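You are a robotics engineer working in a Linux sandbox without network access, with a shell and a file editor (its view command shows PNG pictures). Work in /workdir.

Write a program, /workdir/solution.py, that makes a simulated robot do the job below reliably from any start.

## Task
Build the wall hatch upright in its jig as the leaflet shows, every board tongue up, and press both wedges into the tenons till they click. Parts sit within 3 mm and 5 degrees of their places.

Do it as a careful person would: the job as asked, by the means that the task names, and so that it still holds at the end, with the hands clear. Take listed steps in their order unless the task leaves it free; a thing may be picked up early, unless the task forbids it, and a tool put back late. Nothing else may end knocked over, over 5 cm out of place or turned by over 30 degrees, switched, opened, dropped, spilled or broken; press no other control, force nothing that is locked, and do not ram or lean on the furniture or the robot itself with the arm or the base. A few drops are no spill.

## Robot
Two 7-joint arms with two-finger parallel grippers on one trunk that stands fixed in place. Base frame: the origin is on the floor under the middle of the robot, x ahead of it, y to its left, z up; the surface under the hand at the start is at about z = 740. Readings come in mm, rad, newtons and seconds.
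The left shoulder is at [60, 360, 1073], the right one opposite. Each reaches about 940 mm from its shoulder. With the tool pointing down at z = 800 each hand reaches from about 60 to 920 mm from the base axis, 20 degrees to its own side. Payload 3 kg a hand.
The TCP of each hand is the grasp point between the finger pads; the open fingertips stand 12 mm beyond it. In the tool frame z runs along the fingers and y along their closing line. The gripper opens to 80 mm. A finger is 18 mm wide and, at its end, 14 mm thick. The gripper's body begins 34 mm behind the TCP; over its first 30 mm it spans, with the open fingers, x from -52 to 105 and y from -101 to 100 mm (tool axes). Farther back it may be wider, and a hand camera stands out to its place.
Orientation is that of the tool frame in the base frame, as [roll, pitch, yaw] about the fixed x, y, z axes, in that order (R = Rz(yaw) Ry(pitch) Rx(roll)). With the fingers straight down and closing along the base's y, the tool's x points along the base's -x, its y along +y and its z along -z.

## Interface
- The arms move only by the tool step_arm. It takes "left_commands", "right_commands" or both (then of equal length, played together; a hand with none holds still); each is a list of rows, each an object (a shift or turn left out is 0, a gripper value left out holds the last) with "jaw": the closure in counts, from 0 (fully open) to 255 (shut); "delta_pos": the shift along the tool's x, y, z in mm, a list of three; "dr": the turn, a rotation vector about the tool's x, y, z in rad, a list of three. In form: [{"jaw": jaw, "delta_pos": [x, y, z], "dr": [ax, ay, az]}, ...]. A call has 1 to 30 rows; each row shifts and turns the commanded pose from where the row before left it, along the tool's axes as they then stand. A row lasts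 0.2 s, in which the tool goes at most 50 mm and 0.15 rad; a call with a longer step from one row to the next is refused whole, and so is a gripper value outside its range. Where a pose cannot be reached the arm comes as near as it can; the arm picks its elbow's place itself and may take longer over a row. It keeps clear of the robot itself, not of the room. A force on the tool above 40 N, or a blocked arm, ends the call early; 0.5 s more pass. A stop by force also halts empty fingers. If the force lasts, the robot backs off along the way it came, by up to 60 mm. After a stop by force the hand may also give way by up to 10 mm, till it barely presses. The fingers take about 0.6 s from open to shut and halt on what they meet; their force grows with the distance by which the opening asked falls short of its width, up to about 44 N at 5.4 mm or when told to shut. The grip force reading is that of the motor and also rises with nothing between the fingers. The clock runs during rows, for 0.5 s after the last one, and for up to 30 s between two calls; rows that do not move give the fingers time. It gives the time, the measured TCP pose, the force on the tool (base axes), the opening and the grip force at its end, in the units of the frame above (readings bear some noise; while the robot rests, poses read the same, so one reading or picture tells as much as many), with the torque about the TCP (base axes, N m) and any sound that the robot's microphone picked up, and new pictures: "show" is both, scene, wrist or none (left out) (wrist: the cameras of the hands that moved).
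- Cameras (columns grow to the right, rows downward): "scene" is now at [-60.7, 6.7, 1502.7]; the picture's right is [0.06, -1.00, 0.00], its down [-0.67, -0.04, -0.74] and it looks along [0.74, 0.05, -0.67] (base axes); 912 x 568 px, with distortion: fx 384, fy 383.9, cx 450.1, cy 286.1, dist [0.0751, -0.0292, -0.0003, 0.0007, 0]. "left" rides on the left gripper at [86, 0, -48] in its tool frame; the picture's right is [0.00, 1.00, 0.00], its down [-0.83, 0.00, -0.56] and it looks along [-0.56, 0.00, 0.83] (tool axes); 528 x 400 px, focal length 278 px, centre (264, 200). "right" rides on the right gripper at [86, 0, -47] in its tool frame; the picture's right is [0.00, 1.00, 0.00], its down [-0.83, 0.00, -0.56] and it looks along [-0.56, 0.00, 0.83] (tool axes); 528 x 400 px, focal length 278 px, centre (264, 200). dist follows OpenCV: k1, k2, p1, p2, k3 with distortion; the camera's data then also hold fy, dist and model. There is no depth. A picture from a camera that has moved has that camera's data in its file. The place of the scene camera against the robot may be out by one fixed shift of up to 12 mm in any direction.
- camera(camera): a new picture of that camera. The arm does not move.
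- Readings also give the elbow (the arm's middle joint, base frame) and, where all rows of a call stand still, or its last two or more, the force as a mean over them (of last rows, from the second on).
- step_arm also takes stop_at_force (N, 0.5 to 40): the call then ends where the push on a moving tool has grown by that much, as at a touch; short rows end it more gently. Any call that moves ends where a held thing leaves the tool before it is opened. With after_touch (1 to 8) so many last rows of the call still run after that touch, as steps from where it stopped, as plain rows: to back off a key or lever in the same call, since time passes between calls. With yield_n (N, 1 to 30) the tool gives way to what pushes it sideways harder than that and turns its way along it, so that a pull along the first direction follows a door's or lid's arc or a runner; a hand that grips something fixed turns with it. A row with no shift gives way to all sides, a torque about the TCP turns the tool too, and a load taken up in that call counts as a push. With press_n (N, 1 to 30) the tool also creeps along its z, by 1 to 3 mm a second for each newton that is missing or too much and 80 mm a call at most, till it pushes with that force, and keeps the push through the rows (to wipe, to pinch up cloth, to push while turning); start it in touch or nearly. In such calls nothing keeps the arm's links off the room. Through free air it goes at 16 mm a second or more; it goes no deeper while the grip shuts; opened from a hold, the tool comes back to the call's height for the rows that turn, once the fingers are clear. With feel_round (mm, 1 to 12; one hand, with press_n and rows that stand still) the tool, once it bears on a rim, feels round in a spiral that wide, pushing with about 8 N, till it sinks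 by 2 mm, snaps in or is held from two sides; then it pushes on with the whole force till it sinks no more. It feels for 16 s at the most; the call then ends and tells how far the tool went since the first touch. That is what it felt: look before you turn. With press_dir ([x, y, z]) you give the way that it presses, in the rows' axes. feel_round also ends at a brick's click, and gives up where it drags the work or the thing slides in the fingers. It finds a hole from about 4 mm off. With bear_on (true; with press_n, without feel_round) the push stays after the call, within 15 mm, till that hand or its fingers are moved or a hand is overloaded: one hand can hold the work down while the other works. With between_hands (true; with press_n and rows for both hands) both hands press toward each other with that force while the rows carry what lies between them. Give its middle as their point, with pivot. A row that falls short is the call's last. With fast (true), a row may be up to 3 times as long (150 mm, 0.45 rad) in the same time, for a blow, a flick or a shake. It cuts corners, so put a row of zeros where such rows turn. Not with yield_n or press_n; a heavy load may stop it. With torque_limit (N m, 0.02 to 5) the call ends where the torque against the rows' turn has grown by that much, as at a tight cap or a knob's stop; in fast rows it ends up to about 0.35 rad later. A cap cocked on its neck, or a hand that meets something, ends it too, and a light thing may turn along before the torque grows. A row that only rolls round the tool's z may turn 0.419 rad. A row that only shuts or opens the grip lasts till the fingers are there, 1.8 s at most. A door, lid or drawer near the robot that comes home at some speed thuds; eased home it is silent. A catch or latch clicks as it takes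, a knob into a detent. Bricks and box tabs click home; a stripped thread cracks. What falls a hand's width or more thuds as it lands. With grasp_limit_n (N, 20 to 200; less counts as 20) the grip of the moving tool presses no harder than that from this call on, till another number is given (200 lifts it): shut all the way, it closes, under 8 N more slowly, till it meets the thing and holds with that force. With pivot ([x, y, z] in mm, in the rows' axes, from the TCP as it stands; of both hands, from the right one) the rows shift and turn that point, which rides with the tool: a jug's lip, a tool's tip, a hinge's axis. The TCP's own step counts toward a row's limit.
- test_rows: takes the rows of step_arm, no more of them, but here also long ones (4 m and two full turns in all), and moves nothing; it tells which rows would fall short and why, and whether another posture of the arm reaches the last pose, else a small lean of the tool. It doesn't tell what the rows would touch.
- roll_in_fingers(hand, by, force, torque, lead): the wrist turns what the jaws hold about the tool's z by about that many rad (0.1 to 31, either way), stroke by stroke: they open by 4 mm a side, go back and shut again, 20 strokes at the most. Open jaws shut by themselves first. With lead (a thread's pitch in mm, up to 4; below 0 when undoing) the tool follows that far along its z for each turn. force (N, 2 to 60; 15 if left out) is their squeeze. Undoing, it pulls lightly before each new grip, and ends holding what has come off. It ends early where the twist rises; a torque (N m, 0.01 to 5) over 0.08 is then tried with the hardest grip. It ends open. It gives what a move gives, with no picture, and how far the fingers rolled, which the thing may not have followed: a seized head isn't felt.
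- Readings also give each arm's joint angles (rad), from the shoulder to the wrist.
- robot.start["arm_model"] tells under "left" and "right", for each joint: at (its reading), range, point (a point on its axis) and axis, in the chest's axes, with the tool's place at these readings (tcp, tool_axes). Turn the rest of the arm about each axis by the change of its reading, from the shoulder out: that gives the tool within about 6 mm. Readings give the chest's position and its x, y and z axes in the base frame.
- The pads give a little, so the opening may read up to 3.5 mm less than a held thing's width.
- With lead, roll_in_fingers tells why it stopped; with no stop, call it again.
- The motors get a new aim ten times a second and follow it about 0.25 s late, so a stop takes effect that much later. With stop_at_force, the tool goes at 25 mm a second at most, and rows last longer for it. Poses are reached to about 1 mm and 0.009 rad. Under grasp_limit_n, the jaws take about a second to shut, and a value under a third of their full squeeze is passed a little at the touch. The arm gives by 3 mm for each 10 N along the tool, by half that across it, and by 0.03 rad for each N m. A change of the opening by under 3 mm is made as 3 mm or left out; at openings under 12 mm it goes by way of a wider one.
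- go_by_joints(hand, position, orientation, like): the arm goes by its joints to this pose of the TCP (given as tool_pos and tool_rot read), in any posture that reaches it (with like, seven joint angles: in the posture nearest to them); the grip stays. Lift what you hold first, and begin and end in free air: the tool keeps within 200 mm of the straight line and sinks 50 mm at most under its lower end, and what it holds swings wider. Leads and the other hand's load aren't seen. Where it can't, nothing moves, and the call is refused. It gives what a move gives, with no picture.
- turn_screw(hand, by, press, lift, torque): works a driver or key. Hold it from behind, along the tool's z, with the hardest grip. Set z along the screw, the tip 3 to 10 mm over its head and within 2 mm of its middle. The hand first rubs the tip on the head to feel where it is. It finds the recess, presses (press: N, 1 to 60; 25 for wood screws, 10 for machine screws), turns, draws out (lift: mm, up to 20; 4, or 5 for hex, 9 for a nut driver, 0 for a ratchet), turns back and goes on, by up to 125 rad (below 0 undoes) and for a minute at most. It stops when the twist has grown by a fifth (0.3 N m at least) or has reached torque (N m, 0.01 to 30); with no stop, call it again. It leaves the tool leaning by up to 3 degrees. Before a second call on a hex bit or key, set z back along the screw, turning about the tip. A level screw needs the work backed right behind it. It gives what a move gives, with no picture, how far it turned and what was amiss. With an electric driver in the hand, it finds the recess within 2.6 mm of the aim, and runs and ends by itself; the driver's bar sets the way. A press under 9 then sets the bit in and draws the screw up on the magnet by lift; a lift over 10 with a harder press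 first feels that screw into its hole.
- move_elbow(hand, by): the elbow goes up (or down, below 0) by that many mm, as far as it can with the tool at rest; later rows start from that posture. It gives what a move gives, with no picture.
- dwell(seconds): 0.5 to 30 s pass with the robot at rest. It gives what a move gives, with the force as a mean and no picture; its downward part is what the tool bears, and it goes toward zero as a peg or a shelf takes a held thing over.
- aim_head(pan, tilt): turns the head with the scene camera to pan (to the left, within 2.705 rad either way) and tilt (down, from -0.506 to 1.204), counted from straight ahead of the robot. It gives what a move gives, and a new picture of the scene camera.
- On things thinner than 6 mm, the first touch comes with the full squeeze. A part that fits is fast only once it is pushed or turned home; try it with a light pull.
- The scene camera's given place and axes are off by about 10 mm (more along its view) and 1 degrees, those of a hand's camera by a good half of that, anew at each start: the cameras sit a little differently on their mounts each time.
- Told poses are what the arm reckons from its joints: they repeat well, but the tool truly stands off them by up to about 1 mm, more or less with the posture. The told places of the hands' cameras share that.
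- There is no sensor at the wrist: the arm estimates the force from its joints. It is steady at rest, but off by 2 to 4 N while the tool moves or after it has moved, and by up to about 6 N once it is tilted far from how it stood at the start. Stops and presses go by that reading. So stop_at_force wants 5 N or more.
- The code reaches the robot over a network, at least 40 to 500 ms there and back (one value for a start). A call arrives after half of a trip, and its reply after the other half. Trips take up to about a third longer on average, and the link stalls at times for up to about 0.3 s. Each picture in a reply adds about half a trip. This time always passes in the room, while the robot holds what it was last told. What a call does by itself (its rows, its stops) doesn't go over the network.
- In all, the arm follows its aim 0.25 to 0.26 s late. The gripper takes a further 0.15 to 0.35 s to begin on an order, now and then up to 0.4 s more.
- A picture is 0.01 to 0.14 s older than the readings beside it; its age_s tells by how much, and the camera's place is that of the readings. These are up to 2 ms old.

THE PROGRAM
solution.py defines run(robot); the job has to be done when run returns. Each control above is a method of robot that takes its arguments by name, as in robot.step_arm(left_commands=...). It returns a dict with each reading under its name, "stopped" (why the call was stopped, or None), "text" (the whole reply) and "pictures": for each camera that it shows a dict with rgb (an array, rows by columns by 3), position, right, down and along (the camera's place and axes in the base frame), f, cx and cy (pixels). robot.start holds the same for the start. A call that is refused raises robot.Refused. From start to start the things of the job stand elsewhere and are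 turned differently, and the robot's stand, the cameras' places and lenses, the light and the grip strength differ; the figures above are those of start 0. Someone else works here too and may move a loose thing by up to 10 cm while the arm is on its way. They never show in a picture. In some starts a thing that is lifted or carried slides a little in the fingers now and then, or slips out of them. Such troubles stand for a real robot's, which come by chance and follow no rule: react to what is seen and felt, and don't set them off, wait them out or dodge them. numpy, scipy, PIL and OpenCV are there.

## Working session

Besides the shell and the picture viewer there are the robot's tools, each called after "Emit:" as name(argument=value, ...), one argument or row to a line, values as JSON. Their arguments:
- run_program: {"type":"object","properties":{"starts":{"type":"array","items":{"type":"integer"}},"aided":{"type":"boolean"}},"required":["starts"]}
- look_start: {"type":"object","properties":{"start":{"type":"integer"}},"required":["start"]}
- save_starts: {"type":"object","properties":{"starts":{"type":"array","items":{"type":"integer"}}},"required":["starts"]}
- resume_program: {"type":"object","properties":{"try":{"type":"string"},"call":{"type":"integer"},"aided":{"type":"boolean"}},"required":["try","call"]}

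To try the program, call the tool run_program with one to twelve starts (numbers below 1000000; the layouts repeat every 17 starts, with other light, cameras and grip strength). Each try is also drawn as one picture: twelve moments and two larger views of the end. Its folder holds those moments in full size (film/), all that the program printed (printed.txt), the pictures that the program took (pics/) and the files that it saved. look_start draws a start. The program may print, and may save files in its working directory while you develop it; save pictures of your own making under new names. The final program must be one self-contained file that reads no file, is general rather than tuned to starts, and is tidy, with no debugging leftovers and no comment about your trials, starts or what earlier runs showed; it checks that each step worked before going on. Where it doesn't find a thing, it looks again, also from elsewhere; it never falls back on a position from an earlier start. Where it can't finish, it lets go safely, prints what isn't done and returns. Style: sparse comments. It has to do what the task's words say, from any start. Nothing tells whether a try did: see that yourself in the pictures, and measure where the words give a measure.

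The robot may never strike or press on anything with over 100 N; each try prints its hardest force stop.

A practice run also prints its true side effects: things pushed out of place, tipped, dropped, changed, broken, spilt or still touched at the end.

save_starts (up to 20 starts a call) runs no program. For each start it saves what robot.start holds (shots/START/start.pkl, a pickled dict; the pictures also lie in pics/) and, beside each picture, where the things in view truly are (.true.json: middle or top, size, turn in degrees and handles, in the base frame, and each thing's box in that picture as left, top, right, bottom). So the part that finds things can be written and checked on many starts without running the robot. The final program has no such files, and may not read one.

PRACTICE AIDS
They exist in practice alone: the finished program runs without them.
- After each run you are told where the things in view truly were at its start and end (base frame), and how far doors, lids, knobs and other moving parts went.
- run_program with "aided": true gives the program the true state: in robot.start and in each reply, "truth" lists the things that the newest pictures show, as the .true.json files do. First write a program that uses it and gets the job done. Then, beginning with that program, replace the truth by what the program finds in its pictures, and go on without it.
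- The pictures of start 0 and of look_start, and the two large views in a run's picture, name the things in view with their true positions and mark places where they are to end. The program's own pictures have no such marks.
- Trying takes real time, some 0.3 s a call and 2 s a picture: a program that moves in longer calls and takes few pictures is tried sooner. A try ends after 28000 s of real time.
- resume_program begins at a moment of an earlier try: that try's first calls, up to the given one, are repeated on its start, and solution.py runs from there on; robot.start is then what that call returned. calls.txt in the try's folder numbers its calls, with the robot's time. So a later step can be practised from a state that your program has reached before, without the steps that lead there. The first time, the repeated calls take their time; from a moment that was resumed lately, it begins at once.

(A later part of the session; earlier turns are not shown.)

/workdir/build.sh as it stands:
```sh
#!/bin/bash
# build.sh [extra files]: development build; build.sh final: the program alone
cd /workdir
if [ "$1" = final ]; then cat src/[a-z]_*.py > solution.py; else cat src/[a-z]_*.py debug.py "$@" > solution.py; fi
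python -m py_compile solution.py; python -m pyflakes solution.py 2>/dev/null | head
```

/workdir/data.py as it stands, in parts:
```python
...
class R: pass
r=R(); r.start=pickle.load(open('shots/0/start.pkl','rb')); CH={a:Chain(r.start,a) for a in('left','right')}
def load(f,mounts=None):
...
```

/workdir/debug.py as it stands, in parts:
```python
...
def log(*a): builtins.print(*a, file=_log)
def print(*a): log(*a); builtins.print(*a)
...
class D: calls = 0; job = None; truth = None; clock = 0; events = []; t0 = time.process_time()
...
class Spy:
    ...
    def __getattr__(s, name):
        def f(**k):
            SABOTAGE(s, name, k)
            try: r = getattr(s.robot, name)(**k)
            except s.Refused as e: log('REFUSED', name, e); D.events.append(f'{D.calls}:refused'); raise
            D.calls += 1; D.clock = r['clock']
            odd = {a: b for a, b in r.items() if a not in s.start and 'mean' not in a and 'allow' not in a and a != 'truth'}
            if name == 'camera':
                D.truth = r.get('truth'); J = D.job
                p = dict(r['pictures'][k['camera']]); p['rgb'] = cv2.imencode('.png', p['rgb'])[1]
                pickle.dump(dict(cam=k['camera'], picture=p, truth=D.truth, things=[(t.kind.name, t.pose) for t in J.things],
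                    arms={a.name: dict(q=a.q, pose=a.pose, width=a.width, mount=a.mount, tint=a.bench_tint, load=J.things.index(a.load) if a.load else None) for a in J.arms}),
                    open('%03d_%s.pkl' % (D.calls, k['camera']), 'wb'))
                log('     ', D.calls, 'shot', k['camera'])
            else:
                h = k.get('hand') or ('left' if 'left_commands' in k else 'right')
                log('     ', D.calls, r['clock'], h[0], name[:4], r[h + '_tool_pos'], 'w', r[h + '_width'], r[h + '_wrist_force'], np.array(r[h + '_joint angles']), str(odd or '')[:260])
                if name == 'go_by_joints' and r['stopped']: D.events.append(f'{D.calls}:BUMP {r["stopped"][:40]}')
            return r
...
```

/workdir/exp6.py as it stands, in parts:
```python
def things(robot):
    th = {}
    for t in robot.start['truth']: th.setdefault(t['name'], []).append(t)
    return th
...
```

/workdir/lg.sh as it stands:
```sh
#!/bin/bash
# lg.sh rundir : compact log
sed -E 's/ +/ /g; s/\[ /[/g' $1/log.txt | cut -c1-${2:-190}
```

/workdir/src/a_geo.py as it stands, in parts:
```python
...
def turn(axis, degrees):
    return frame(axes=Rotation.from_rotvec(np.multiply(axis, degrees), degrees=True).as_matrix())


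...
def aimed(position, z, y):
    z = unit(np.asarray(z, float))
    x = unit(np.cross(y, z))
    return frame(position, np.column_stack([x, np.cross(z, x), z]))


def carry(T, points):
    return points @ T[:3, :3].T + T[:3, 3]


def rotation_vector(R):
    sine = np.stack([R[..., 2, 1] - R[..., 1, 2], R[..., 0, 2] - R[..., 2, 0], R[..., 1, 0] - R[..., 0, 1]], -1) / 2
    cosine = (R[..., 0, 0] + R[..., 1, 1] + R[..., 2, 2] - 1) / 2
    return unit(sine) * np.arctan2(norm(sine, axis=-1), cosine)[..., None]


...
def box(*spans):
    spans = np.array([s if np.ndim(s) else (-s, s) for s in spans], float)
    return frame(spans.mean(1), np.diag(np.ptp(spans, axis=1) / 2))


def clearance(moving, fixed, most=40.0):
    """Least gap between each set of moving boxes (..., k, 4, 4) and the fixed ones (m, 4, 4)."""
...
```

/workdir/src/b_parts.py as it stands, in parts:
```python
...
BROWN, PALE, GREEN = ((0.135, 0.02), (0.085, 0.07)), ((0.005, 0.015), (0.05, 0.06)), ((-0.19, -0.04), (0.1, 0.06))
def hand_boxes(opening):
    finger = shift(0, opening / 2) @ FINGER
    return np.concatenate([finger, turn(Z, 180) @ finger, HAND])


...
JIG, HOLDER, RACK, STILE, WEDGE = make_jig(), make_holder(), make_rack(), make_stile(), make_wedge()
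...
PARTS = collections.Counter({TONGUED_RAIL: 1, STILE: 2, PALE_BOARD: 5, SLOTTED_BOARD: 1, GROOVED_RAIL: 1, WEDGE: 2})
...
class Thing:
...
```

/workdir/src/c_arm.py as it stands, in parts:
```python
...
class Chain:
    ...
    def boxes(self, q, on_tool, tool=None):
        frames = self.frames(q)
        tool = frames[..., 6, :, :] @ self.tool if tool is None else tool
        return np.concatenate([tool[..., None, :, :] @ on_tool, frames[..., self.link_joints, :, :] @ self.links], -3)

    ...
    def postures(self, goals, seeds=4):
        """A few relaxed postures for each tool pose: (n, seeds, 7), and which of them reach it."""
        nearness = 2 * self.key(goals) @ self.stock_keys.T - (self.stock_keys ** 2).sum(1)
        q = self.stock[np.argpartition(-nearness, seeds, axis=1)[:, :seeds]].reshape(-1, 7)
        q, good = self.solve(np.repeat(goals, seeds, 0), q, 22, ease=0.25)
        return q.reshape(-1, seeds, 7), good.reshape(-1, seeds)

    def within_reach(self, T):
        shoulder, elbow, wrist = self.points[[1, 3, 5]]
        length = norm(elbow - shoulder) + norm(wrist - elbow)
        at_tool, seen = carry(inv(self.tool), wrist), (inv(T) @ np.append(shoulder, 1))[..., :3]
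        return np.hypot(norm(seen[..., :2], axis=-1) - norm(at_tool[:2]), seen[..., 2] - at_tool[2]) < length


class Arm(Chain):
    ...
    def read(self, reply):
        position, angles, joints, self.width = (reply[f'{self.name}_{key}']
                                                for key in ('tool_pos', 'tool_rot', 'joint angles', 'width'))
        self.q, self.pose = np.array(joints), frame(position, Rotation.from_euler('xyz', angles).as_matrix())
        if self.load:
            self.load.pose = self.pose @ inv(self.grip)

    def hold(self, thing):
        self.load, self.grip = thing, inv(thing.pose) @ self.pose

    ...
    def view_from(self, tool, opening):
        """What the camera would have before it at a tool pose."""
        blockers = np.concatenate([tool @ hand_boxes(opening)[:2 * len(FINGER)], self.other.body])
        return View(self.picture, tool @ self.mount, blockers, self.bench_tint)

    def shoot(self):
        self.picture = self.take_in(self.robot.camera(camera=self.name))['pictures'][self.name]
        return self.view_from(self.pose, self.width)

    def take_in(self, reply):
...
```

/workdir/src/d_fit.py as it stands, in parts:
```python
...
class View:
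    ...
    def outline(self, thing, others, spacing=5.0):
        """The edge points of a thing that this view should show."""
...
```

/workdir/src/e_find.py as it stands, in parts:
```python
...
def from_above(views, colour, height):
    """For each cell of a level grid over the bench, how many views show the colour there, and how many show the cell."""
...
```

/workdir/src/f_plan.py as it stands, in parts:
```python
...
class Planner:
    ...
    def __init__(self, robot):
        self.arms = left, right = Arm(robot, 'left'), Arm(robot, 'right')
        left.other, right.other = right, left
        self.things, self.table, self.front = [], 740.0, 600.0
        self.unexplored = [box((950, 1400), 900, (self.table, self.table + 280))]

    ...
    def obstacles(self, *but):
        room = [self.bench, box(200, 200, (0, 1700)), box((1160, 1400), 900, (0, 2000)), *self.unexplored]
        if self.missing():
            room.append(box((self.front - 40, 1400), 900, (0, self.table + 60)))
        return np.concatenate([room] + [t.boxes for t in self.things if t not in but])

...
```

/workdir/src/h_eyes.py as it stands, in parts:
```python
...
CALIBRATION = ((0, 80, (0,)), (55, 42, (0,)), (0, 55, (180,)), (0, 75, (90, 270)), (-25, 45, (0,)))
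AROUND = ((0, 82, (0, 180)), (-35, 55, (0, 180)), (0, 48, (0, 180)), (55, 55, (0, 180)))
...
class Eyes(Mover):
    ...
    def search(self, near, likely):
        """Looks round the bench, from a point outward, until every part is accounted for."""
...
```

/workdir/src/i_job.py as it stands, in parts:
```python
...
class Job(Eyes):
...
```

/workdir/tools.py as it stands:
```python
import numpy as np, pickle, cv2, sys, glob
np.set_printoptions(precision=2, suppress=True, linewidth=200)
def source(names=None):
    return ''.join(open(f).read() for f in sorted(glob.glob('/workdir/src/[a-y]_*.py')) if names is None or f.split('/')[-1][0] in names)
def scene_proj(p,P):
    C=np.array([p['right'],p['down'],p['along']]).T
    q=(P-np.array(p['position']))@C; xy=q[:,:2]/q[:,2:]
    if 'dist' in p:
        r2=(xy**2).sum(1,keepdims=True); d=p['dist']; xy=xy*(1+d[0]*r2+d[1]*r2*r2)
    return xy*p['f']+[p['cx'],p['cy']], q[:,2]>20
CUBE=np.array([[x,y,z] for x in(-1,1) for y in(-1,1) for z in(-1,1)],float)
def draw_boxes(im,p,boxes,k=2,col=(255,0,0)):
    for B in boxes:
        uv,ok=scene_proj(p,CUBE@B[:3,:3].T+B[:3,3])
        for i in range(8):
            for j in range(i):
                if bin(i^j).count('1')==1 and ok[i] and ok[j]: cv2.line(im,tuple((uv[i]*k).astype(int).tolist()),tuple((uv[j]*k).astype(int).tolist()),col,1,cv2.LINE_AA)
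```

```bash
cd /workdir && python - <<'E'
import re
p='src/c_arm.py'; s=open(p).read()
s=s.replace("self.picture = self.take_in(self.robot.camera(camera=self.name))['pictures'][self.name]","self.picture = self.robot.camera(camera=self.name)['pictures'][self.name]")
open(p,'w').write(s)
p='debug.py'; s=open(p).read()
s=s.replace("D.clock = r['clock']","D.clock = r.get('clock', D.clock)")
open(p,'w').write(s)
E
./build.sh; ./lg.sh runs/016_start1 | head -20
```

```text
> 0 survey 
 1 1.7 l go_b [490.0, 430.4, 1070.0] w 79.9 [-0.5, 0.2, -0.4] [-0.04 -0.34 -0.12 2.43 -0.04 1.05 -0.13] 
 2 4.1 r go_b [490.3, -428.9, 1070.2] w 79.9 [0.9, -1.0, -0.7] [-0.06 -0.34 -0.09 2.43 -0.04 1.05 -0.13] 
 3 5.2 r aim_ [490.3, -428.9, 1070.1] w 79.9 [1.0, -1.0, -0.6] [-0.06 -0.34 -0.09 2.43 -0.04 1.05 -0.13] 
> 3 calibrate left
 4 7.8 l go_b [584.6, 240.8, 978.2] w 79.9 [-3.0, 0.9, -1.6] [-0.01 0.14 0.01 2.24 1.07 1.06 0.11] 
 5 10.1 l go_b [689.4, 150.0, 869.6] w 79.9 [-2.6, -1.0, -0.2] [0.02 0.62 0.13 2.05 2.18 1.08 0.34] 
!! 6 calibrate KeyError 'clock'
Traceback (most recent call last):
 File "solution.py", line 1696, in g
 try: r = f(*a, **k)
 ~^^^^^^^^^
 File "solution.py", line 1255, in calibrate
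 for view in self.look(arm, self.jig.middle, distance, [side]):
 ~~~~~~~~~^^^^^^^^^^^^^^^^^^^^^^^^^^^^^^^^^^^^^^^^
 File "solution.py", line 1237, in look
 return [arm.shoot() for swing, rise, rolls in sides
 ~~~~~~~~~^^
 File "solution.py", line 434, in shoot
 self.picture = self.take_in(self.robot.camera(camera=self.name))['pictures'][self.name]
```

Emit:
run_program(
  starts=[1],
  aided=true,
)

```text
start 1: the program ran to its end; ended at 16 s after 10 calls; force stops 0; side effects: none; picture: runs/017_start1/film.png
truly, at the start (base frame, mm): tongued rail middle [824.0, 213.0, 760.0], turned -3.0 degrees; grooved rail middle [827.0, 440.0, 757.0], turned -16.0 degrees; grooved stile middle [752.0, 277.0, 753.0], turned -90.0 degrees; grooved stile middle [781.0, 338.0, 753.0], turned -86.0 degrees; pale hatch board middle [645.0, -305.0, 769.0], turned -90.0 degrees; pale hatch board middle [695.0, -305.0, 769.0], turned -90.0 degrees; pale hatch board middle [795.0, -305.0, 769.0], turned -90.0 degrees; pale hatch board middle [845.0, -305.0, 769.0], turned -90.0 degrees; slotted hatch board middle [745.0, -305.0, 769.0], turned -90.0 degrees; pale hatch board middle [895.0, -305.0, 769.0], turned -90.0 degrees; tenon wedge middle [660.0, 25.0, 765.0], turned -90.0 degrees; tenon wedge middle [660.0, -25.0, 765.0], turned -90.0 degrees
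truly, at the end (base frame, mm): tongued rail middle [824.0, 213.0, 760.0], turned -3.0 degrees; grooved rail middle [827.0, 440.0, 757.0], turned -16.0 degrees; grooved stile middle [752.0, 277.0, 753.0], turned -90.0 degrees; grooved stile middle [781.0, 338.0, 753.0], turned -86.0 degrees; pale hatch board middle [645.0, -305.0, 769.0], turned -90.0 degrees; pale hatch board middle [695.0, -305.0, 769.0], turned -90.0 degrees; pale hatch board middle [795.0, -305.0, 769.0], turned -90.0 degrees; pale hatch board middle [845.0, -305.0, 769.0], turned -90.0 degrees; slotted hatch board middle [745.0, -305.0, 769.0], turned -90.0 degrees; pale hatch board middle [895.0, -305.0, 769.0], turned -90.0 degrees; tenon wedge middle [660.0, 25.0, 765.0], turned -90.0 degrees; tenon wedge middle [660.0, -25.0, 765.0], turned -90.0 degrees
Stopped, the left camera does not make out the jig. Not done: bottom rail, left stile, right stile, board 1, board 2, board 3, board 4, board 5, board 6, top rail, left wedge, right wedge.
calls 10 clock 16.0 cpu 1 8:calibrate:the left camera does not make out the jig
```

```bash
cd /workdir && ./lg.sh runs/017_start1 | head -40; ls runs/017_start1; git -C /workdir status 2>&1 | head -1; grep -n "CALIB\|def calibrate" -A12 src_bak1/*.py | head -90
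```

```text
> 0 survey 
 1 1.7 l go_b [490.0, 430.4, 1070.0] w 79.9 [-0.5, 0.2, -0.4] [-0.04 -0.34 -0.12 2.43 -0.04 1.05 -0.13] 
 2 4.1 r go_b [490.3, -428.9, 1070.2] w 79.9 [0.9, -1.0, -0.7] [-0.06 -0.34 -0.09 2.43 -0.04 1.05 -0.13] 
 3 5.2 r aim_ [490.3, -428.9, 1070.1] w 79.9 [1.0, -1.0, -0.6] [-0.06 -0.34 -0.09 2.43 -0.04 1.05 -0.13] 
> 3 calibrate left
 4 7.8 l go_b [584.6, 240.8, 978.2] w 79.9 [-3.0, 0.9, -1.6] [-0.01 0.14 0.01 2.24 1.07 1.06 0.11] 
 5 10.1 l go_b [689.4, 150.0, 869.6] w 79.9 [-2.6, -1.0, -0.2] [0.02 0.62 0.13 2.05 2.18 1.08 0.34] 
 6 shot left
 7 11.3 l go_b [672.0, 175.1, 895.8] w 79.9 [-1.6, -1.1, 0.2] [-0.07 0.52 0.17 2.15 2.13 1.08 0.36] 
 8 shot left
!! 8 calibrate Trouble the left camera does not make out the jig
Stopped, the left camera does not make out the jig. Not done: bottom rail, left stile, right stile, board 1, board 2, board 3, board 4, board 5, board 6, top rail, left wedge, right wedge.
> 8 let_go 
 9 13.7 l go_b [569.9, 253.3, 983.0] w 79.9 [-1.8, -0.8, -1.2] [-0.05 0.09 0.02 2.29 1.04 1.06 0.12] 
 10 16.0 l go_b [490.2, 430.1, 1069.9] w 79.9 [-2.5, 1.7, 0.5] [-0.06 -0.34 -0.1 2.43 -0.04 1.04 -0.13] 
calls 10 clock 16.0 cpu 1 8:calibrate:the left camera does not make out the jig
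006_left.pkl
008_left.pkl
calls.txt
film
film.png
log.txt
pics
printed.txt
solution.py
bash: line 101: git: command not found
```

```bash
cd /workdir && cat > off.py <<'E'
from tools import *
import time, json, os
exec(source())
BYNAME={k.name:k for k in [JIG,HOLDER,RACK,*PARTS]}
class R:
    class Refused(Exception): pass
def six(T): return np.r_[T[:3,3],np.degrees(rotation_vector(T[:3,:3]))].round(2)
def job_at(f):
    r=R(); r.start=pickle.load(open('shots/0/start.pkl','rb'))
    J=Job(r); d=pickle.load(open(f,'rb')); J.d=d
    J.things=[Thing(BYNAME[n],p) for n,p in d['things']]; J.jig=J.things[0]
    for k in ('front','table','unexplored'):
        if k in d: setattr(J,k,d[k])
    J.placed={n:J.things[i] for n,i in d.get('placed',{}).items()}
    for a in J.arms:
        s=d['arms'][a.name]; a.q,a.pose,a.aim,a.width,a.mount,a.bench_tint=s['q'],s['pose'],s['pose'],s['width'],s['mount'],s['tint']
        if s['load'] is not None: a.hold(J.things[s['load']])
    return J
def load(f,like=None):
    J=job_at(f); d=J.d; a=J.arms[d['cam']=='right']; p=dict(d['picture']); p['rgb']=cv2.imdecode(p['rgb'],1); a.picture=p
    if like is not None:
        b=like.arms[d['cam']=='right']; a.mount,a.bench_tint=b.mount,b.bench_tint
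    v=a.view_from(a.pose,a.width); v.J=J; v.arm=a; v.name=f; v.d=d
    return v
def draw(v,things,k=2,others=None):
    im=cv2.resize(np.ascontiguousarray(v.rgb[...,::-1]),None,fx=k,fy=k,interpolation=cv2.INTER_CUBIC)
    for t in things:
        px=v.outline(t,things if others is None else others,12/k).pixels
        for p in px: cv2.circle(im,tuple((((p+.5)*k-.5)*16).round().astype(int).tolist()),10,(0,255,255) if t.kind.colour==GREEN else (255,0,0),-1,cv2.LINE_AA,4)
    cv2.putText(im,v.name.split('/')[-1][:-4],(4,14),0,.45,(0,0,255),1,cv2.LINE_AA)
    return im
def grid(ims,cols,out='v/a.png'):
    ims=list(ims)
    while len(ims)%cols: ims.append(ims[0]*0)
    cv2.imwrite(out,np.vstack([np.hstack(ims[i:i+cols]) for i in range(0,len(ims),cols)]))
def pk(run,n): return glob.glob(f'runs/{run:03d}_*/{n:03d}_*.pkl' if isinstance(run,int) else f'runs/{run}/{n:03d}_*.pkl')[0]
E
python - <<'E'
p='debug.py'; s=open(p).read()
s=s.replace("things=[(t.kind.name, t.pose) for t in J.things],","things=[(t.kind.name, t.pose) for t in J.things], front=J.front, table=J.table, unexplored=J.unexplored, placed={n: J.things.index(t) for n, t in J.placed.items()},")
open(p,'w').write(s)
E
cat > t20.py <<'E'
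from off import *
J=job_at(pk(17,6)); arm=J.arms[0]; print(six(J.jig.pose))
for swing,rise,rolls in CALIBRATION+AROUND:
  for roll in rolls:
    way = carry(turn(Z, -swing * arm.side) @ turn(Y, rise), -X)
    tool=aimed(J.jig.middle + 320 * way, -way, -Z) @ turn(Z, roll) @ inv(arm.mount)
    q,g=arm.postures(tool[None])
    print(swing,rise,roll,tool[:3,3],tool[:3,2],arm.within_reach(tool[None]),g,[ [round(float(clearance(arm.boxes(x,hand_boxes(80)),B[None]))) for B in J.obstacles()[:5]] for x in q[0][:2]])
E
python t20.py; grep -n "def obstacles" -A8 src_bak1/*.py
```

```text
[804. -16. 752.   0.   0.   0.]
0 80 0 [720.52 -14.87 967.38] [ 0.7   0.   -0.72] [ True] [[ True  True  True  True]] [[40, -36, 40, 40, 40], [40, -41, 40, 40, 40]]
55 42 0 [689.02 150.18 869.05] [ 0.57 -0.81 -0.14] [ True] [[ True  True  True  True]] [[40, 34, 40, 40, 23], [40, 33, 40, 40, 23]]
0 55 180 [706.49 -17.13 961.57] [ 0.01 -0.   -1.  ] [ True] [[ True  True  True  True]] [[40, -40, 40, 40, 40], [40, -41, 40, 40, 40]]
0 75 90 [744.91  27.77 970.88] [ 0.22 -0.56 -0.8 ] [ True] [[ True  True  True  True]] [[40, -10, 40, 40, 40], [40, -6, 40, 40, 40]]
0 75 270 [742.73 -59.77 970.3 ] [ 0.21  0.56 -0.8 ] [False] [[False False False False]] [[40, -94, 40, 40, 40], [40, -97, 40, 40, 40]]
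-25 45 0 [626.47 -97.54 879.46] [ 0.89  0.42 -0.19] [ True] [[ True  True  True  True]] [[40, -125, 40, 40, 36], [40, -124, 40, 40, 36]]
0 82 0 [728.3  -14.87 970.16] [ 0.67  0.   -0.74] [ True] [[ True  True  True  True]] [[40, -40, 40, 40, 40], [40, -35, 40, 40, 40]]
0 82 180 [814.99 -17.13 982.34] [-0.44 -0.   -0.9 ] [False] [[False False False False]] [[40, -208, 40, 40, 40], [40, 40, 40, 40, 40]]
-35 55 0 [ 664.74 -112.14  911.36] [ 0.77  0.54 -0.35] [ True] [[ True  True  True  True]] [[40, -122, 40, 40, 40], [40, -130, 40, 40, 40]]
-35 55 180 [724.77 -72.85 961.57] [ 0.01  0.01 -1.  ] [ True] [[ True  True  True  True]] [[40, -54, 40, 40, 40], [40, -54, 40, 40, 40]]
0 48 0 [615.89 -14.87 889.5 ] [ 0.97  0.   -0.24] [ True] [[ True  True  True  True]] [[40, -75, 40, 40, 40], [40, -76, 40, 40, 40]]
0 48 180 [680.95 -17.13 948.08] [ 0.14 -0.   -0.99] [ True] [[ True  True  True  True]] [[40, -46, 40, 40, 40], [40, -45, 40, 40, 40]]
55 55 0 [707.86 123.26 911.36] [ 0.54 -0.77 -0.35] [ True] [[ True  True  True  True]] [[40, 15, 40, 40, 40], [40, 16, 40, 40, 40]]
55 55 180 [747.15  63.23 961.57] [ 0.01 -0.01 -1.  ] [ True] [[ True  True  True  True]] [[40, -18, 40, 40, 40], [40, -18, 40, 40, 40]]
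src_bak1/e_plan.py:66:    def obstacles(self, *but):
src_bak1/e_plan.py-67-        bench = [box((self.front - 80, 1300), 900, (self.table - 700, self.table)),
src_bak1/e_plan.py-68-                 box((BACK, 1300), 900, (self.table, self.table + 270)), box((BACK + 130, 1300), 900, (0, 2000))]
src_bak1/e_plan.py-69-        return np.concatenate([bench + self.fixtures] + [t.boxes for t in self.things if t not in but])
src_bak1/e_plan.py-70-
src_bak1/e_plan.py-71-    @staticmethod
src_bak1/e_plan.py-72-    def rate(arm, paths, on_tool, fixed, least=1.0, ample=7.0):
src_bak1/e_plan.py-73-        """Cost and starting posture for each straight tool path (n, m, 4, 4); infinite where it can't be done."""
src_bak1/e_plan.py-74-        costs, starts = np.full(len(paths), np.inf), np.zeros((len(paths), 7))
```

View /workdir/runs/017_start1/film.png

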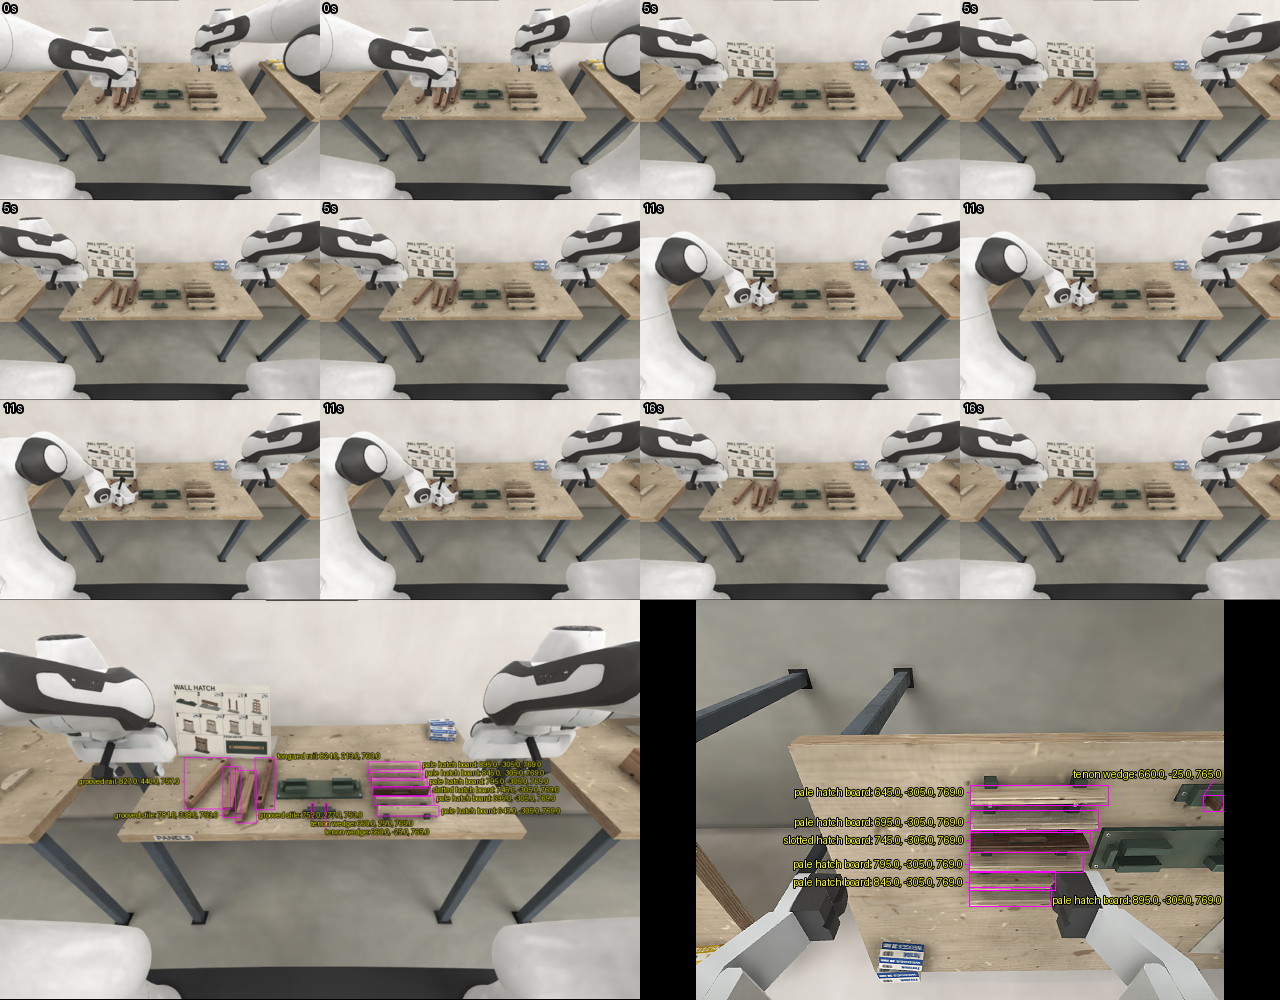

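```bash
cd /workdir && grep -h REFUSED runs/01[2-5]*/log.txt | cut -c1-300 | sort | uniq -c | sort -rn | head; grep -n "def viewpoints" -A22 src_bak1/*.py | head -60; grep -n "def calibrate" -A22 src_bak1/*.py | head -60
```

```text
(no output)
```

```bash
cd /workdir && grep -h -i "refus" runs/01[2-5]*/log.txt runs/01[2-5]*/printed.txt | cut -c1-300 | head -8; cat > t21.py <<'E'
from off import *
import re
J=job_at(pk(17,6))
Q={'l':[], 'r':[]}
for f in glob.glob('runs/01[245]*/log.txt'):
    for l in open(f):
        m=re.search(r' ([lr])\w* (go_b|step).*\[([-\d. ]+)\]',l)
        if m and len(m[3].split())==7: Q[m[1]].append([float(x) for x in m[3].split()])
for a,k in zip(J.arms,'lr'):
    q=np.array(Q[k]); print(q.shape)
    if len(q):
      for B in (box(200,200,(0,1700)),box(150,150,(0,1700)),box(100,150,(0,1700)),box(100,100,(0,1700))):
        print(np.percentile(clearance(a.boxes(q,hand_boxes(80)),B[None],200),[0,1,5,20]))
E
python t21.py; head -5 runs/015_start3/log.txt
```

```text
END a move of the left arm was refused: it found no way there; nothing moved
END a move of the right arm was refused: it found no way there; nothing moved
END a move of the right arm was refused: it found no way there; nothing moved
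END a move of the right arm was refused: it found no way there; nothing moved
END a move of the right arm was refused: it found no way there; nothing moved
END a move of the left arm was refused: it found no way there; nothing moved
END a move of the right arm was refused: it found no way there; nothing moved
END a move of the right arm was refused: it found no way there; nothing moved
(0,)
(0,)head: cannot open 'runs/015_start3/log.txt' for reading: No such file or directory
```

```bash
cd /workdir && ls runs | tr '\n' ' '; ls runs/014_start7 | grep -v pkl; head -20 runs/014_start7/log.txt | cut -c1-250; grep -B3 -h -i "refus" runs/014*/log.txt | cut -c1-250
```

```text
002_start1 003_start0 004_start0 005_start0 006_start0 007_start0 008_start0 009_start0 010_start1 011_start1 012_start1 013_start10 013_start11 013_start12 013_start13 013_start2 013_start3 013_start4 013_start5 013_start6 013_start7 013_start8 013_start9 014_start10 014_start11 014_start12 014_start13 014_start2 014_start3 014_start4 014_start5 014_start6 014_start7 014_start8 014_start9 015_start6 016_start1 017_start1 calls.txt
film
film.png
log.txt
pics
printed.txt
solution.py
1 1.9 l J [ 490.   430.7 1069.6] [ 0.   0.7 -0.4] w 80.0 [-0.9, 0.9, 1.7] [-0.02 -0.34 -0.13  2.43 -0.05  1.04 -0.12] dq 0.01 
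2 3.7 r J [ 489.5 -430.5 1070.3] [-0.5 -0.5  0.3] w 80.0 [1.9, 1.8, -0.7] [-0.04 -0.34 -0.12  2.43 -0.04  1.04 -0.14] dq 0.01 
4 6.4 l J [ 665.3  292.  1056.3] [0.6 0.  0.1] w 80.0 [-1.7, -1.0, 0.1] [ 0.14  0.07  0.04  2.11 -0.64  0.73 -0.85] dq 0.08 
5 9.2 l J [698.9   0.4 977.1] [-0.   0.8  0.3] w 80.0 [-0.5, -0.9, 3.0] [ 0.45  0.48  0.07  1.8  -1.22  0.4  -1.59] dq 0.02 
7 13.2 l J [700.4 132.9 934. ] [ 0.3 -0.2 -0.5] w 80.0 [-1.6, -0.5, 0.2] [ 0.28  0.47  0.09  1.83 -0.35  0.68 -0.99] dq 0.03 
8 15.5 l J [651.2 158.4 918.5] [-0.1 -0.3  0. ] w 80.0 [-0.8, 2.4, 1.3] [ 0.14  0.45  0.09  1.87  0.53  0.95 -0.41] dq 0.03 
9 17.7 l J [633.2 126.9 888.4] [-0.1  0.3 -0. ] w 80.0 [2.0, 5.1, 0.6] [ 0.05  0.52  0.12  2.    1.35  1.03 -0.05] dq 0.03 
10 19.9 l J [668.5 165.1 868.2] [ 0.  -0.5 -0. ] w 80.0 [0.6, 1.3, 2.0] [-0.    0.58  0.12  2.13  2.17  1.12  0.32] dq 0.01 
12 23.0 l J [635.1  37.4 886.1] [ 0.2 -0.4 -0.7] w 80.0 [0.0, 4.5, 0.2] [0.25 0.64 0.07 1.75 1.07 1.1  0.43] dq 0.02 
13 25.5 l J [700.3  -0.3 946.3] [ 0.4 -0.7  0.8] w 80.0 [-3.0, 1.4, -1.8] [ 0.47  0.7   0.06  1.36 -0.05  1.07  0.54] dq 0.01 
15 28.4 l J [729.4  44.4 950.5] [-0.2 -0.3 -0.4] w 80.0 [0.1, 0.9, 2.8] [0.26 0.57 0.17 1.71 0.79 0.54 1.24] dq 0.03 
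17 31.6 l J [628.4   1.3 867.1] [ 0.2 -0.   0. ] w 80.0 [-1.6, 0.9, 0.1] [ 0.52  0.64  0.06  1.67 -0.14  0.87  0.46] dq 0.01 
18 34.0 l J [640.9  15.8 889.1] [-0.2  0.2 -0.7] w 80.0 [-0.7, 0.0, 1.3] [ 0.8   0.72 -0.06  1.63 -1.07  1.21 -0.33] dq 0.03 
19 35.9 l J [620.1 -77.5 864.4] [-0.4 -0.3 -0.1] w 80.0 [-1.0, -1.5, 0.8] [ 0.91  0.84 -0.01  1.63 -1.62  1.28 -0.68] dq 0.01 
21 39.2 l J [ 686.5  229.6 1045.3] [-0.3  0.  -0.5] w 80.0 [-1.3, -0.7, 0.7] [ 0.14  0.14 -0.03  2.2  -1.07  0.08 -1.99] dq 0.04 
23 42.6 l J [ 686.6  378.5 1045.6] [-0.2 -1.1 -0.2] w 80.0 [-0.7, -0.6, 2.8] [-0.24  0.1   0.24  2.36  0.14 -0.1  -3.3 ] dq 0.03 
25 46.1 l J [600.2 226.3 939. ] [-0.5  0.  -0. ] w 80.0 [-0.9, 0.2, 2.4] [ 0.15  0.14  0.11  2.34 -0.77  0.46 -2.  ] dq 0.06 
26 48.9 l J [608.4 195.4 975.7] [-0.1 -0.5 -0.5] w 80.0 [-0.2, -1.7, 0.0] [ 0.42  0.18  0.1   2.32 -1.7   1.03 -0.7 ] dq 0.01 
28 52.0 l J [523.2 343.9 900.6] [-0.2 -0.7  0.1] w 80.0 [-1.7, 0.7, -0.9] [ 0.2   0.19  0.01  2.3  -0.59  1.06 -0.22] dq 0.01 
29 54.5 l J [519.9 348.7 895.4] [ 0.   0.2 -0.3] w 80.0 [-2.9, 2.7, -1.0] [-0.05  0.21 -0.07  2.27  0.51  1.09  0.26] dq 0.04 
291 533.5 r J [ 489.8 -429.6 1070. ] [-0.2  0.4  0. ] w 23.5 [0.2, 1.1, 0.7] [-0.03 -0.34 -0.12  2.43 -0.05  1.04 -0.13] dq 0.01 
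292 537.1 l J [ 896.9  358.3 1120.9] [ 0.2 -0.3  0.6] w 25.8 [0.1, 0.3, -1.0] [ 0.03  0.93 -0.09  0.61  0.12  1.26  1.38] dq 0.05 
293 537.1 l J [ 896.9  358.3 1120.9] [111.9 333.3  42.9] w 25.8 [0.1, 0.3, -1.0] [ 0.03  0.93 -0.09  0.61  0.12  1.26  1.38] dq 0.50 
END a move of the left arm was refused: it found no way there; nothing moved
--
214 364.8 r s [ 794.7 -298.5  829.8] [-0.3  0.5 -0.2] w 11.6 [-0.7, -0.9, -1.3] [ 0.16  0.91 -0.04  1.3  -0.28  0.98 -1.27]  
215 368.4 r J [ 831.6 -299.9 1098.4] [-0.   0.3 -0.3] w 11.6 [-0.6, -0.8, -1.7] [ 0.22  0.69 -0.23  1.03  0.15  1.27  0.51] dq 0.06 
216 368.4 r J [ 831.6 -299.9 1098.4] [  61.  -256.9  -75.7] w 11.6 [-0.6, -0.8, -1.7] [ 0.22  0.69 -0.23  1.03  0.15  1.27  0.51] dq 1.46 
END a move of the right arm was refused: it found no way there; nothing moved
--
203 392.1 r J [ 837.1 -292.8  972.5] [-0.2  0.1 -0.3] w 11.6 [-1.2, -0.6, 0.6] [ 0.23  0.79 -0.15  1.19 -0.15  1.06 -0.2 ] dq 0.01 
204 394.6 r J [ 849.7 -276.9 1125.7] [-0.  -0.2  0.1] w 11.6 [-2.0, -1.6, -0.2] [ 0.33  0.68 -0.3   1.07  0.01  1.13  0.87] dq 0.05 
205 394.6 r J [ 849.7 -276.9 1125.7] [ 118.2 -290.   -47.2] w 11.6 [-2.0, -1.6, -0.2] [ 0.33  0.68 -0.3   1.07  0.01  1.13  0.87] dq 1.00 
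END a move of the right arm was refused: it found no way there; nothing moved
--
153 246.5 r s [ 695.  -304.5  830.2] [0.  0.5 0.2] w 11.5 [0.6, -0.1, -2.7] [ 0.19  0.62 -0.07  1.83 -0.32  0.75 -1.19]  
154 249.3 r J [ 795.9 -198.5 1161.4] [0.1 0.1 0.7] w 11.5 [-0.4, 0.3, -2.7] [ 0.3   0.37 -0.09  1.49  0.    0.82 -0.12] dq 0.04 
155 249.3 r J [ 795.9 -198.5 1161.4] [  70.7 -229.    80.3] w 11.5 [-0.4, 0.3, -2.7] [ 0.3   0.37 -0.09  1.49  0.    0.82 -0.12] dq 1.91 
END a move of the right arm was refused: it found no way there; nothing moved
--
96 200.3 r J [469.8  -7.9 787.8] [-1.4  0.5 -0.9] w 80.0 [0.7, 0.7, -0.2] [ 0.2   0.57  0.44  2.43 -0.04 -0.17 -0.14] dq 0.02 
97 202.6 r J [345.1   5.6 656.1] [-0.5 -0.8 -0.6] w 80.0 [0.0, 0.6, 1.4] [ 0.65  0.82  0.26  2.12 -0.88  0.65 -0.18] dq 0.01 
98 202.6 r J [345.1   5.6 656.1] [-94.5 -69.1 -39.4] w 80.0 [0.0, 0.6, 1.4] [ 0.65  0.82  0.26  2.12 -0.88  0.65 -0.18] dq 0.83 
END a move of the right arm was refused: it found no way there; nothing moved
```

```bash
cd /workdir && sed -i 's/box(200, 200, (0, 1700))/box(80, 80, (0, 1700))/' src/f_plan.py && python t20.py | cut -c1-200 && ./build.sh
```

```text
[804. -16. 752.   0.   0.   0.]
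0 80 0 [720.52 -14.87 967.38] [ 0.7   0.   -0.72] [ True] [[ True  True  True  True]] [[40, 40, 40, 40, 40], [40, 40, 40, 40, 40]]
55 42 0 [689.02 150.18 869.05] [ 0.57 -0.81 -0.14] [ True] [[ True  True  True  True]] [[40, 40, 40, 40, 23], [40, 40, 40, 40, 23]]
0 55 180 [706.49 -17.13 961.57] [ 0.01 -0.   -1.  ] [ True] [[ True  True  True  True]] [[40, 40, 40, 40, 40], [40, 40, 40, 40, 40]]
0 75 90 [744.91  27.77 970.88] [ 0.22 -0.56 -0.8 ] [ True] [[ True  True  True  True]] [[40, 40, 40, 40, 40], [40, 40, 40, 40, 40]]
0 75 270 [742.73 -59.77 970.3 ] [ 0.21  0.56 -0.8 ] [False] [[False False False False]] [[40, 40, 40, 40, 40], [40, 40, 40, 40, 40]]
-25 45 0 [626.47 -97.54 879.46] [ 0.89  0.42 -0.19] [ True] [[ True  True  True  True]] [[40, 40, 40, 40, 36], [40, 40, 40, 40, 36]]
0 82 0 [728.3  -14.87 970.16] [ 0.67  0.   -0.74] [ True] [[ True  True  True  True]] [[40, 40, 40, 40, 40], [40, 40, 40, 40, 40]]
0 82 180 [814.99 -17.13 982.34] [-0.44 -0.   -0.9 ] [False] [[False False False False]] [[40, -69, 40, 40, 40], [40, 40, 40, 40, 40]]
-35 55 0 [ 664.74 -112.14  911.36] [ 0.77  0.54 -0.35] [ True] [[ True  True  True  True]] [[40, 40, 40, 40, 40], [40, 39, 40, 40, 40]]
-35 55 180 [724.77 -72.85 961.57] [ 0.01  0.01 -1.  ] [ True] [[ True  True  True  True]] [[40, 40, 40, 40, 40], [40, 40, 40, 40, 40]]
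0 48 0 [615.89 -14.87 889.5 ] [ 0.97  0.   -0.24] [ True] [[ True  True  True  True]] [[40, 40, 40, 40, 40], [40, 40, 40, 40, 40]]
0 48 180 [680.95 -17.13 948.08] [ 0.14 -0.   -0.99] [ True] [[ True  True  True  True]] [[40, 40, 40, 40, 40], [40, 40, 40, 40, 40]]
55 55 0 [707.86 123.26 911.36] [ 0.54 -0.77 -0.35] [ True] [[ True  True  True  True]] [[40, 40, 40, 40, 40], [40, 40, 40, 40, 40]]
55 55 180 [747.15  63.23 961.57] [ 0.01 -0.01 -1.  ] [ True] [[ True  True  True  True]] [[40, 40, 40, 40, 40], [40, 40, 40, 40, 40]]
```

Emit:
run_program(
  starts=[1],
  aided=true,
)

```text
start 1: the program ran to its end; ended at 384 s after 201 calls; force stops 0; side effects: none; picture: runs/018_start1/film.png
truly, at the start (base frame, mm): tongued rail middle [824.0, 213.0, 760.0], turned -3.0 degrees; grooved rail middle [827.0, 440.0, 757.0], turned -16.0 degrees; grooved stile middle [752.0, 277.0, 753.0], turned -90.0 degrees; grooved stile middle [781.0, 338.0, 753.0], turned -86.0 degrees; pale hatch board middle [645.0, -305.0, 769.0], turned -90.0 degrees; pale hatch board middle [695.0, -305.0, 769.0], turned -90.0 degrees; pale hatch board middle [795.0, -305.0, 769.0], turned -90.0 degrees; pale hatch board middle [845.0, -305.0, 769.0], turned -90.0 degrees; slotted hatch board middle [745.0, -305.0, 769.0], turned -90.0 degrees; pale hatch board middle [895.0, -305.0, 769.0], turned -90.0 degrees; tenon wedge middle [660.0, 25.0, 765.0], turned -90.0 degrees; tenon wedge middle [660.0, -25.0, 765.0], turned -90.0 degrees
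truly, at the end (base frame, mm): tongued rail middle [824.0, 213.0, 760.0], turned -3.0 degrees; grooved rail middle [827.0, 440.0, 757.0], turned -16.0 degrees; grooved stile middle [752.0, 277.0, 753.0], turned -90.0 degrees; grooved stile middle [781.0, 338.0, 753.0], turned -86.0 degrees; pale hatch board middle [645.0, -305.0, 769.0], turned -90.0 degrees; pale hatch board middle [695.0, -305.0, 769.0], turned -90.0 degrees; pale hatch board middle [795.0, -305.0, 769.0], turned -90.0 degrees; pale hatch board middle [845.0, -305.0, 769.0], turned -90.0 degrees; slotted hatch board middle [745.0, -305.0, 769.0], turned -90.0 degrees; pale hatch board middle [895.0, -305.0, 769.0], turned -90.0 degrees; tenon wedge middle [660.0, 25.0, 765.0], turned -90.0 degrees; tenon wedge middle [660.0, -25.0, 765.0], turned -90.0 degrees
Stopped, can not find the wedge. Not done: bottom rail, left stile, right stile, board 1, board 2, board 3, board 4, board 5, board 6, top rail, left wedge, right wedge.
calls 201 clock 384.1 cpu 101 197:search:can not find the wedge
```

```bash
cd /workdir && ./lg.sh runs/018_start1 | grep -v "go_b\|shot" | head -120
```

```text
> 0 survey 
 3 5.2 r aim_ [490.3, -428.9, 1070.1] w 79.9 [1.0, -1.0, -0.6] [-0.06 -0.34 -0.09 2.43 -0.04 1.05 -0.13] 
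> 3 calibrate left
 5 views jig[784.1 -0.4 746.3] E(2704 0.68 0.49 1.00)
> 30 calibrate right
 5 views jig[785. 0. 746.9] E(3005 0.72 0.54 1.00)
> 57 find_missing [. . . ..18]
 18 views pale board[645.5 -305.3 766.6] E(1422 0.60 0.31 0.97)
 18 views pale board[645.7 -305.5 766.9] E(1017 0.49 0.29 0.94)
 18 views slotted board[645.5 -305.5 766.6] E(1422 0.56 0.31 0.02)
 18 views slotted board[645.6 -305.7 767.1] E(1081 0.48 0.30 0.05)
 18 views slotted board[645.5 -305.5 766.6] E(1422 0.56 0.31 0.02)
 18 views pale board[645.5 -305.3 766.6] E(1422 0.60 0.31 0.97)
 18 views pale board[694.8 -305.1 767.5] E(1510 0.60 0.32 0.99)
 18 views pale board[695.2 -305.5 766.7] E(1096 0.48 0.33 0.98)
 18 views slotted board[694.8 -305.4 767.2] E(1552 0.58 0.34 0.00)
 18 views slotted board[695.1 -305.3 766.4] E(1151 0.47 0.34 0.02)
 18 views slotted board[694.8 -305.4 767.2] E(1552 0.58 0.34 0.00)
 18 views pale board[694.8 -305.1 767.5] E(1510 0.60 0.32 0.99)
 18 views pale board[745.4 -305.4 766. ] E(1595 0.56 0.48 0.03)
 18 views pale board[744.6 -304.9 767.1] E(1364 0.49 0.49 0.00)
 18 views slotted board[745.1 -305.2 766.4] E(1690 0.53 0.50 0.94)
 18 views slotted board[744.8 -305.1 766.9] E(1411 0.48 0.46 0.98)
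 18 views slotted board[745.1 -305.2 766.4] E(1690 0.53 0.50 0.94)
 18 views pale board[745.4 -305.4 766. ] E(1595 0.56 0.48 0.03)
 18 views pale board[795.5 -305. 765.4] E(1548 0.59 0.33 1.00)
 18 views pale board[795. -304.7 767.2] E(1228 0.45 0.33 0.99)
 18 views pale board[795.5 -305. 765.4] E(1548 0.59 0.33 1.00)
 18 views pale board[844.9 -304.8 766.1] E(1469 0.58 0.39 0.99)
 18 views pale board[844.5 -304.9 766.7] E(1149 0.43 0.38 0.97)
 18 views pale board[844.9 -304.8 766.1] E(1469 0.58 0.39 0.99)
 18 views pale board[895.2 -305.5 764.7] E(1249 0.49 0.27 1.00)
 18 views pale board[895. -305.3 765.5] E(1071 0.42 0.29 1.00)
 18 views pale board[895.2 -305.5 764.7] E(1249 0.49 0.27 1.00)
 18 views wedge[1032.6 389.7 766.1] E(11 0.30 0.53 0.37)
 18 views wedge[1031.6 387.8 767.2] E(1 0.28 0.37 0.20)
 18 views wedge[1032.6 389.7 766.1] E(11 0.30 0.53 0.37)
 18 views wedge[1028.5 340.6 767.1] E(-41 0.16 0.23 0.34)
 18 views wedge[1027.7 342.4 767.7] E(-38 0.16 0.13 0.21)
 18 views wedge[1027.7 342.4 767.7] E(-38 0.16 0.13 0.21)
 18 views tongued rail[823.8 212.6 756.7] E(1708 0.55 0.59 1.00)
 18 views tongued rail[823.8 212.8 756.5] E(2462 0.49 0.58 1.00)
 18 views tongued rail[823.8 212.8 756.5] E(2457 0.49 0.58 1.00)
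 18 views tongued rail[823.8 212.6 756.8] E(1700 0.55 0.59 1.00)
 18 views stile[820.4 212.7 757.1] E(950 0.49 0.24 0.99)
 18 views stile[749.3 276.2 752.9] E(1129 0.49 0.28 1.00)
 18 views stile[748.8 276.3 752.8] E(1369 0.50 0.46 1.00)
 18 views stile[777.7 337.1 753.1] E(820 0.55 0.46 1.00)
 18 views grooved rail[823.7 212.7 756.9] E(2197 0.51 0.57 1.00)
 18 views grooved rail[823.7 212.7 756.7] E(1686 0.55 0.60 1.00)
 18 views grooved rail[823.7 212.6 756.8] E(1683 0.55 0.59 1.00)
 18 views grooved rail[823.7 212.6 756.9] E(2213 0.51 0.57 1.00)
 18 views wedge[837.6 261.8 758.5] E(63 0.45 0.22 1.00)
 18 views wedge[775.9 261.4 759. ] E(108 0.47 0.18 1.00)
 18 views wedge[757.7 261.8 758.8] E(119 0.48 0.17 0.99)
 18 views wedge[800.9 263. 759.4] E(71 0.41 0.15 1.00)
 18 views tongued rail[823.8 212.8 756.5] E(2465 0.49 0.58 1.00)
 18 views tongued rail[823.8 212.6 756.8] E(1703 0.55 0.59 1.00)
 18 views stile[826.5 212.3 757.3] E(873 0.48 0.20 0.99)
 18 views stile[825.5 212.7 756.9] E(888 0.48 0.20 0.99)
 18 views stile[825.9 212.9 756.3] E(653 0.38 0.20 0.99)
 18 views stile[825. 212.9 756.3] E(708 0.38 0.24 1.00)
 18 views grooved rail[823.7 212.7 756.7] E(1687 0.55 0.59 1.00)
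 18 views grooved rail[823.7 212.6 756.9] E(2210 0.51 0.57 1.00)
 18 views tongued rail[823.8 212.8 756.5] E(2465 0.49 0.58 1.00)
 18 views stile[748.7 276.3 752.7] E(1310 0.53 0.47 1.00)
 18 views stile[749.2 276.2 752.8] E(1089 0.51 0.29 1.00)
 18 views stile[777.7 337.1 753.1] E(825 0.55 0.46 1.00)
 18 views stile[777.7 337.1 753.2] E(682 0.53 0.34 1.00)
 18 views grooved rail[826.8 438.7 756.3] E(549 0.40 0.50 1.00)
 18 views grooved rail[826.7 438.7 756.7] E(657 0.46 0.46 1.00)
 18 views grooved rail[826.7 438.7 756.7] E(655 0.46 0.47 1.00)
 18 views grooved rail[826.9 438.7 756.3] E(539 0.40 0.48 1.00)
 18 views wedge[837.9 262.1 758.3] E(71 0.47 0.20 1.00)
 18 views wedge[765.2 261.6 759. ] E(112 0.46 0.18 1.00)
 18 views wedge[863.2 354.4 742.1] E(50 0.46 0.16 1.00)
 18 views wedge[861.7 354.7 746.3] E(34 0.43 0.13 1.00)
 18 views stile[748.8 276.3 752.7] E(1311 0.53 0.47 1.00)
 18 views stile[749.1 276.3 752.8] E(1090 0.51 0.29 1.00)
 18 views stile[748.5 275.7 753.5] E(731 0.48 0.30 1.00)
 18 views stile[748.5 275.8 753.3] E(755 0.48 0.31 0.99)
 18 views grooved rail[750.9 276. 753.1] E(586 0.41 0.15 1.00)
 18 views grooved rail[750.8 275.7 753.4] E(617 0.43 0.14 0.99)
 18 views stile[748.8 276.3 752.7] E(1311 0.53 0.47 1.00)
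 18 views stile[777.7 337. 753. ] E(819 0.57 0.47 1.00)
 18 views stile[777.8 337.1 753.1] E(672 0.55 0.34 1.00)
 18 views stile[777.8 337. 753.1] E(675 0.55 0.35 1.00)
 18 views stile[777.6 336.7 753.6] E(476 0.50 0.36 1.00)
 18 views grooved rail[826.7 438.7 756.8] E(660 0.46 0.46 1.00)
 18 views grooved rail[826.8 438.7 756.3] E(547 0.40 0.49 1.00)
 18 views grooved rail[826.7 438.7 756.7] E(652 0.46 0.47 1.00)
 18 views grooved rail[826.9 438.7 756.3] E(538 0.40 0.48 1.00)
 18 views wedge[824.6 354.5 746.7] E(26 0.43 0.12 1.00)
 18 views wedge[805.8 353.1 744.4] E(39 0.38 0.17 0.98)
 18 views wedge[797. 438.9 744.6] E(29 0.43 0.06 1.00)
 18 views wedge[794.6 438.3 747.2] E(24 0.43 0.03 1.00)
 18 views stile[777.7 337. 753. ] E(814 0.57 0.47 1.00)
 18 views stile[777.8 337.1 753.1] E(670 0.55 0.34 1.00)
 18 views stile[777.5 336.8 753.7] E(444 0.49 0.33 1.00)
 18 views stile[777.6 336.8 753.6] E(476 0.50 0.35 1.00)
 18 views grooved rail[777.7 336.9 753.1] E(359 0.47 0.13 1.00)
 18 views grooved rail[777.7 337. 753.3] E(365 0.47 0.12 0.99)
 18 views stile[777.7 337. 753. ] E(814 0.57 0.47 1.00)
 18 views grooved rail[826.8 438.8 756.2] E(563 0.41 0.50 1.00)
 18 views grooved rail[826.7 438.7 756.7] E(666 0.48 0.46 1.00)
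 18 views grooved rail[826.7 438.7 756.7] E(663 0.48 0.48 1.00)
 18 views grooved rail[826.9 438.7 756.3] E(545 0.41 0.48 1.00)
 18 views wedge[795.7 438.9 744.2] E(28 0.42 0.04 0.99)
 18 views wedge[795.1 438. 747.3] E(19 0.43 0.02 1.00)
 18 views wedge[807.2 434.9 746.2] E(13 0.40 0.03 1.00)
 18 views wedge[725.5 479. 757.3] E(31 0.46 0.15 1.00)
 18 views grooved rail[826.7 438.7 756.7] E(667 0.48 0.46 1.00)
 18 views grooved rail[826.9 438.7 756.3] E(549 0.41 0.47 1.00)
 18 views grooved rail[826.7 438.7 756.7] E(667 0.48 0.46 1.00)
 18 views wedge[659.8 24.6 764.2] E(86 0.38 0.34 0.70)
 18 views wedge[659.8 24.8 764.9] E(64 0.39 0.34 0.72)
 18 views wedge[660. 26. 767.5] E(37 0.46 0.29 0.77)
 18 views wedge[660.1 26.1 764.5] E(72 0.42 0.28 0.70)
 18 views wedge[660.1 25.8 764.5] E(74 0.44 0.29 0.68)
 18 views wedge[659.9 24.7 764.4] E(193 0.53 0.53 0.76)
```

```bash
cd /workdir && cat > t22.py <<'E'
from off import *
run=sys.argv[1]
fs=sorted(glob.glob(f'runs/{run}/*.pkl')); like=job_at(fs[19]); views=[load(f,like) for f in fs[:18]]
grid([draw(v,like.things,1) for v in views],4)
im=cv2.imread('v/a.png'); cv2.imwrite('v/a.png',cv2.resize(im,None,fx=.8,fy=.8,interpolation=cv2.INTER_AREA))
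g,s=from_above(views,GREEN,754)
cv2.imwrite('v/b.png',cv2.resize(np.vstack([g/s.clip(1)*255,s*14,from_above(views,PALE,740)[0]*30])[::-1,::-1],None,fx=2,fy=2))
print(like.front,like.table,[round(B[0,3]-B[0,0]) for B in like.unexplored])
E
python t22.py 018_start1
```

```text
612.0 740.9119606126039 [888, 888, 1116, 1248, 1248, 1248, 1248, 1248, 1248, 1248, 1000, 1076, 1020, 1020, 888, 888][ WARN:0@5.194] global loadsave.cpp:1063 imwrite_ Unsupported depth image for selected encoder is fallbacked to CV_8U.
```

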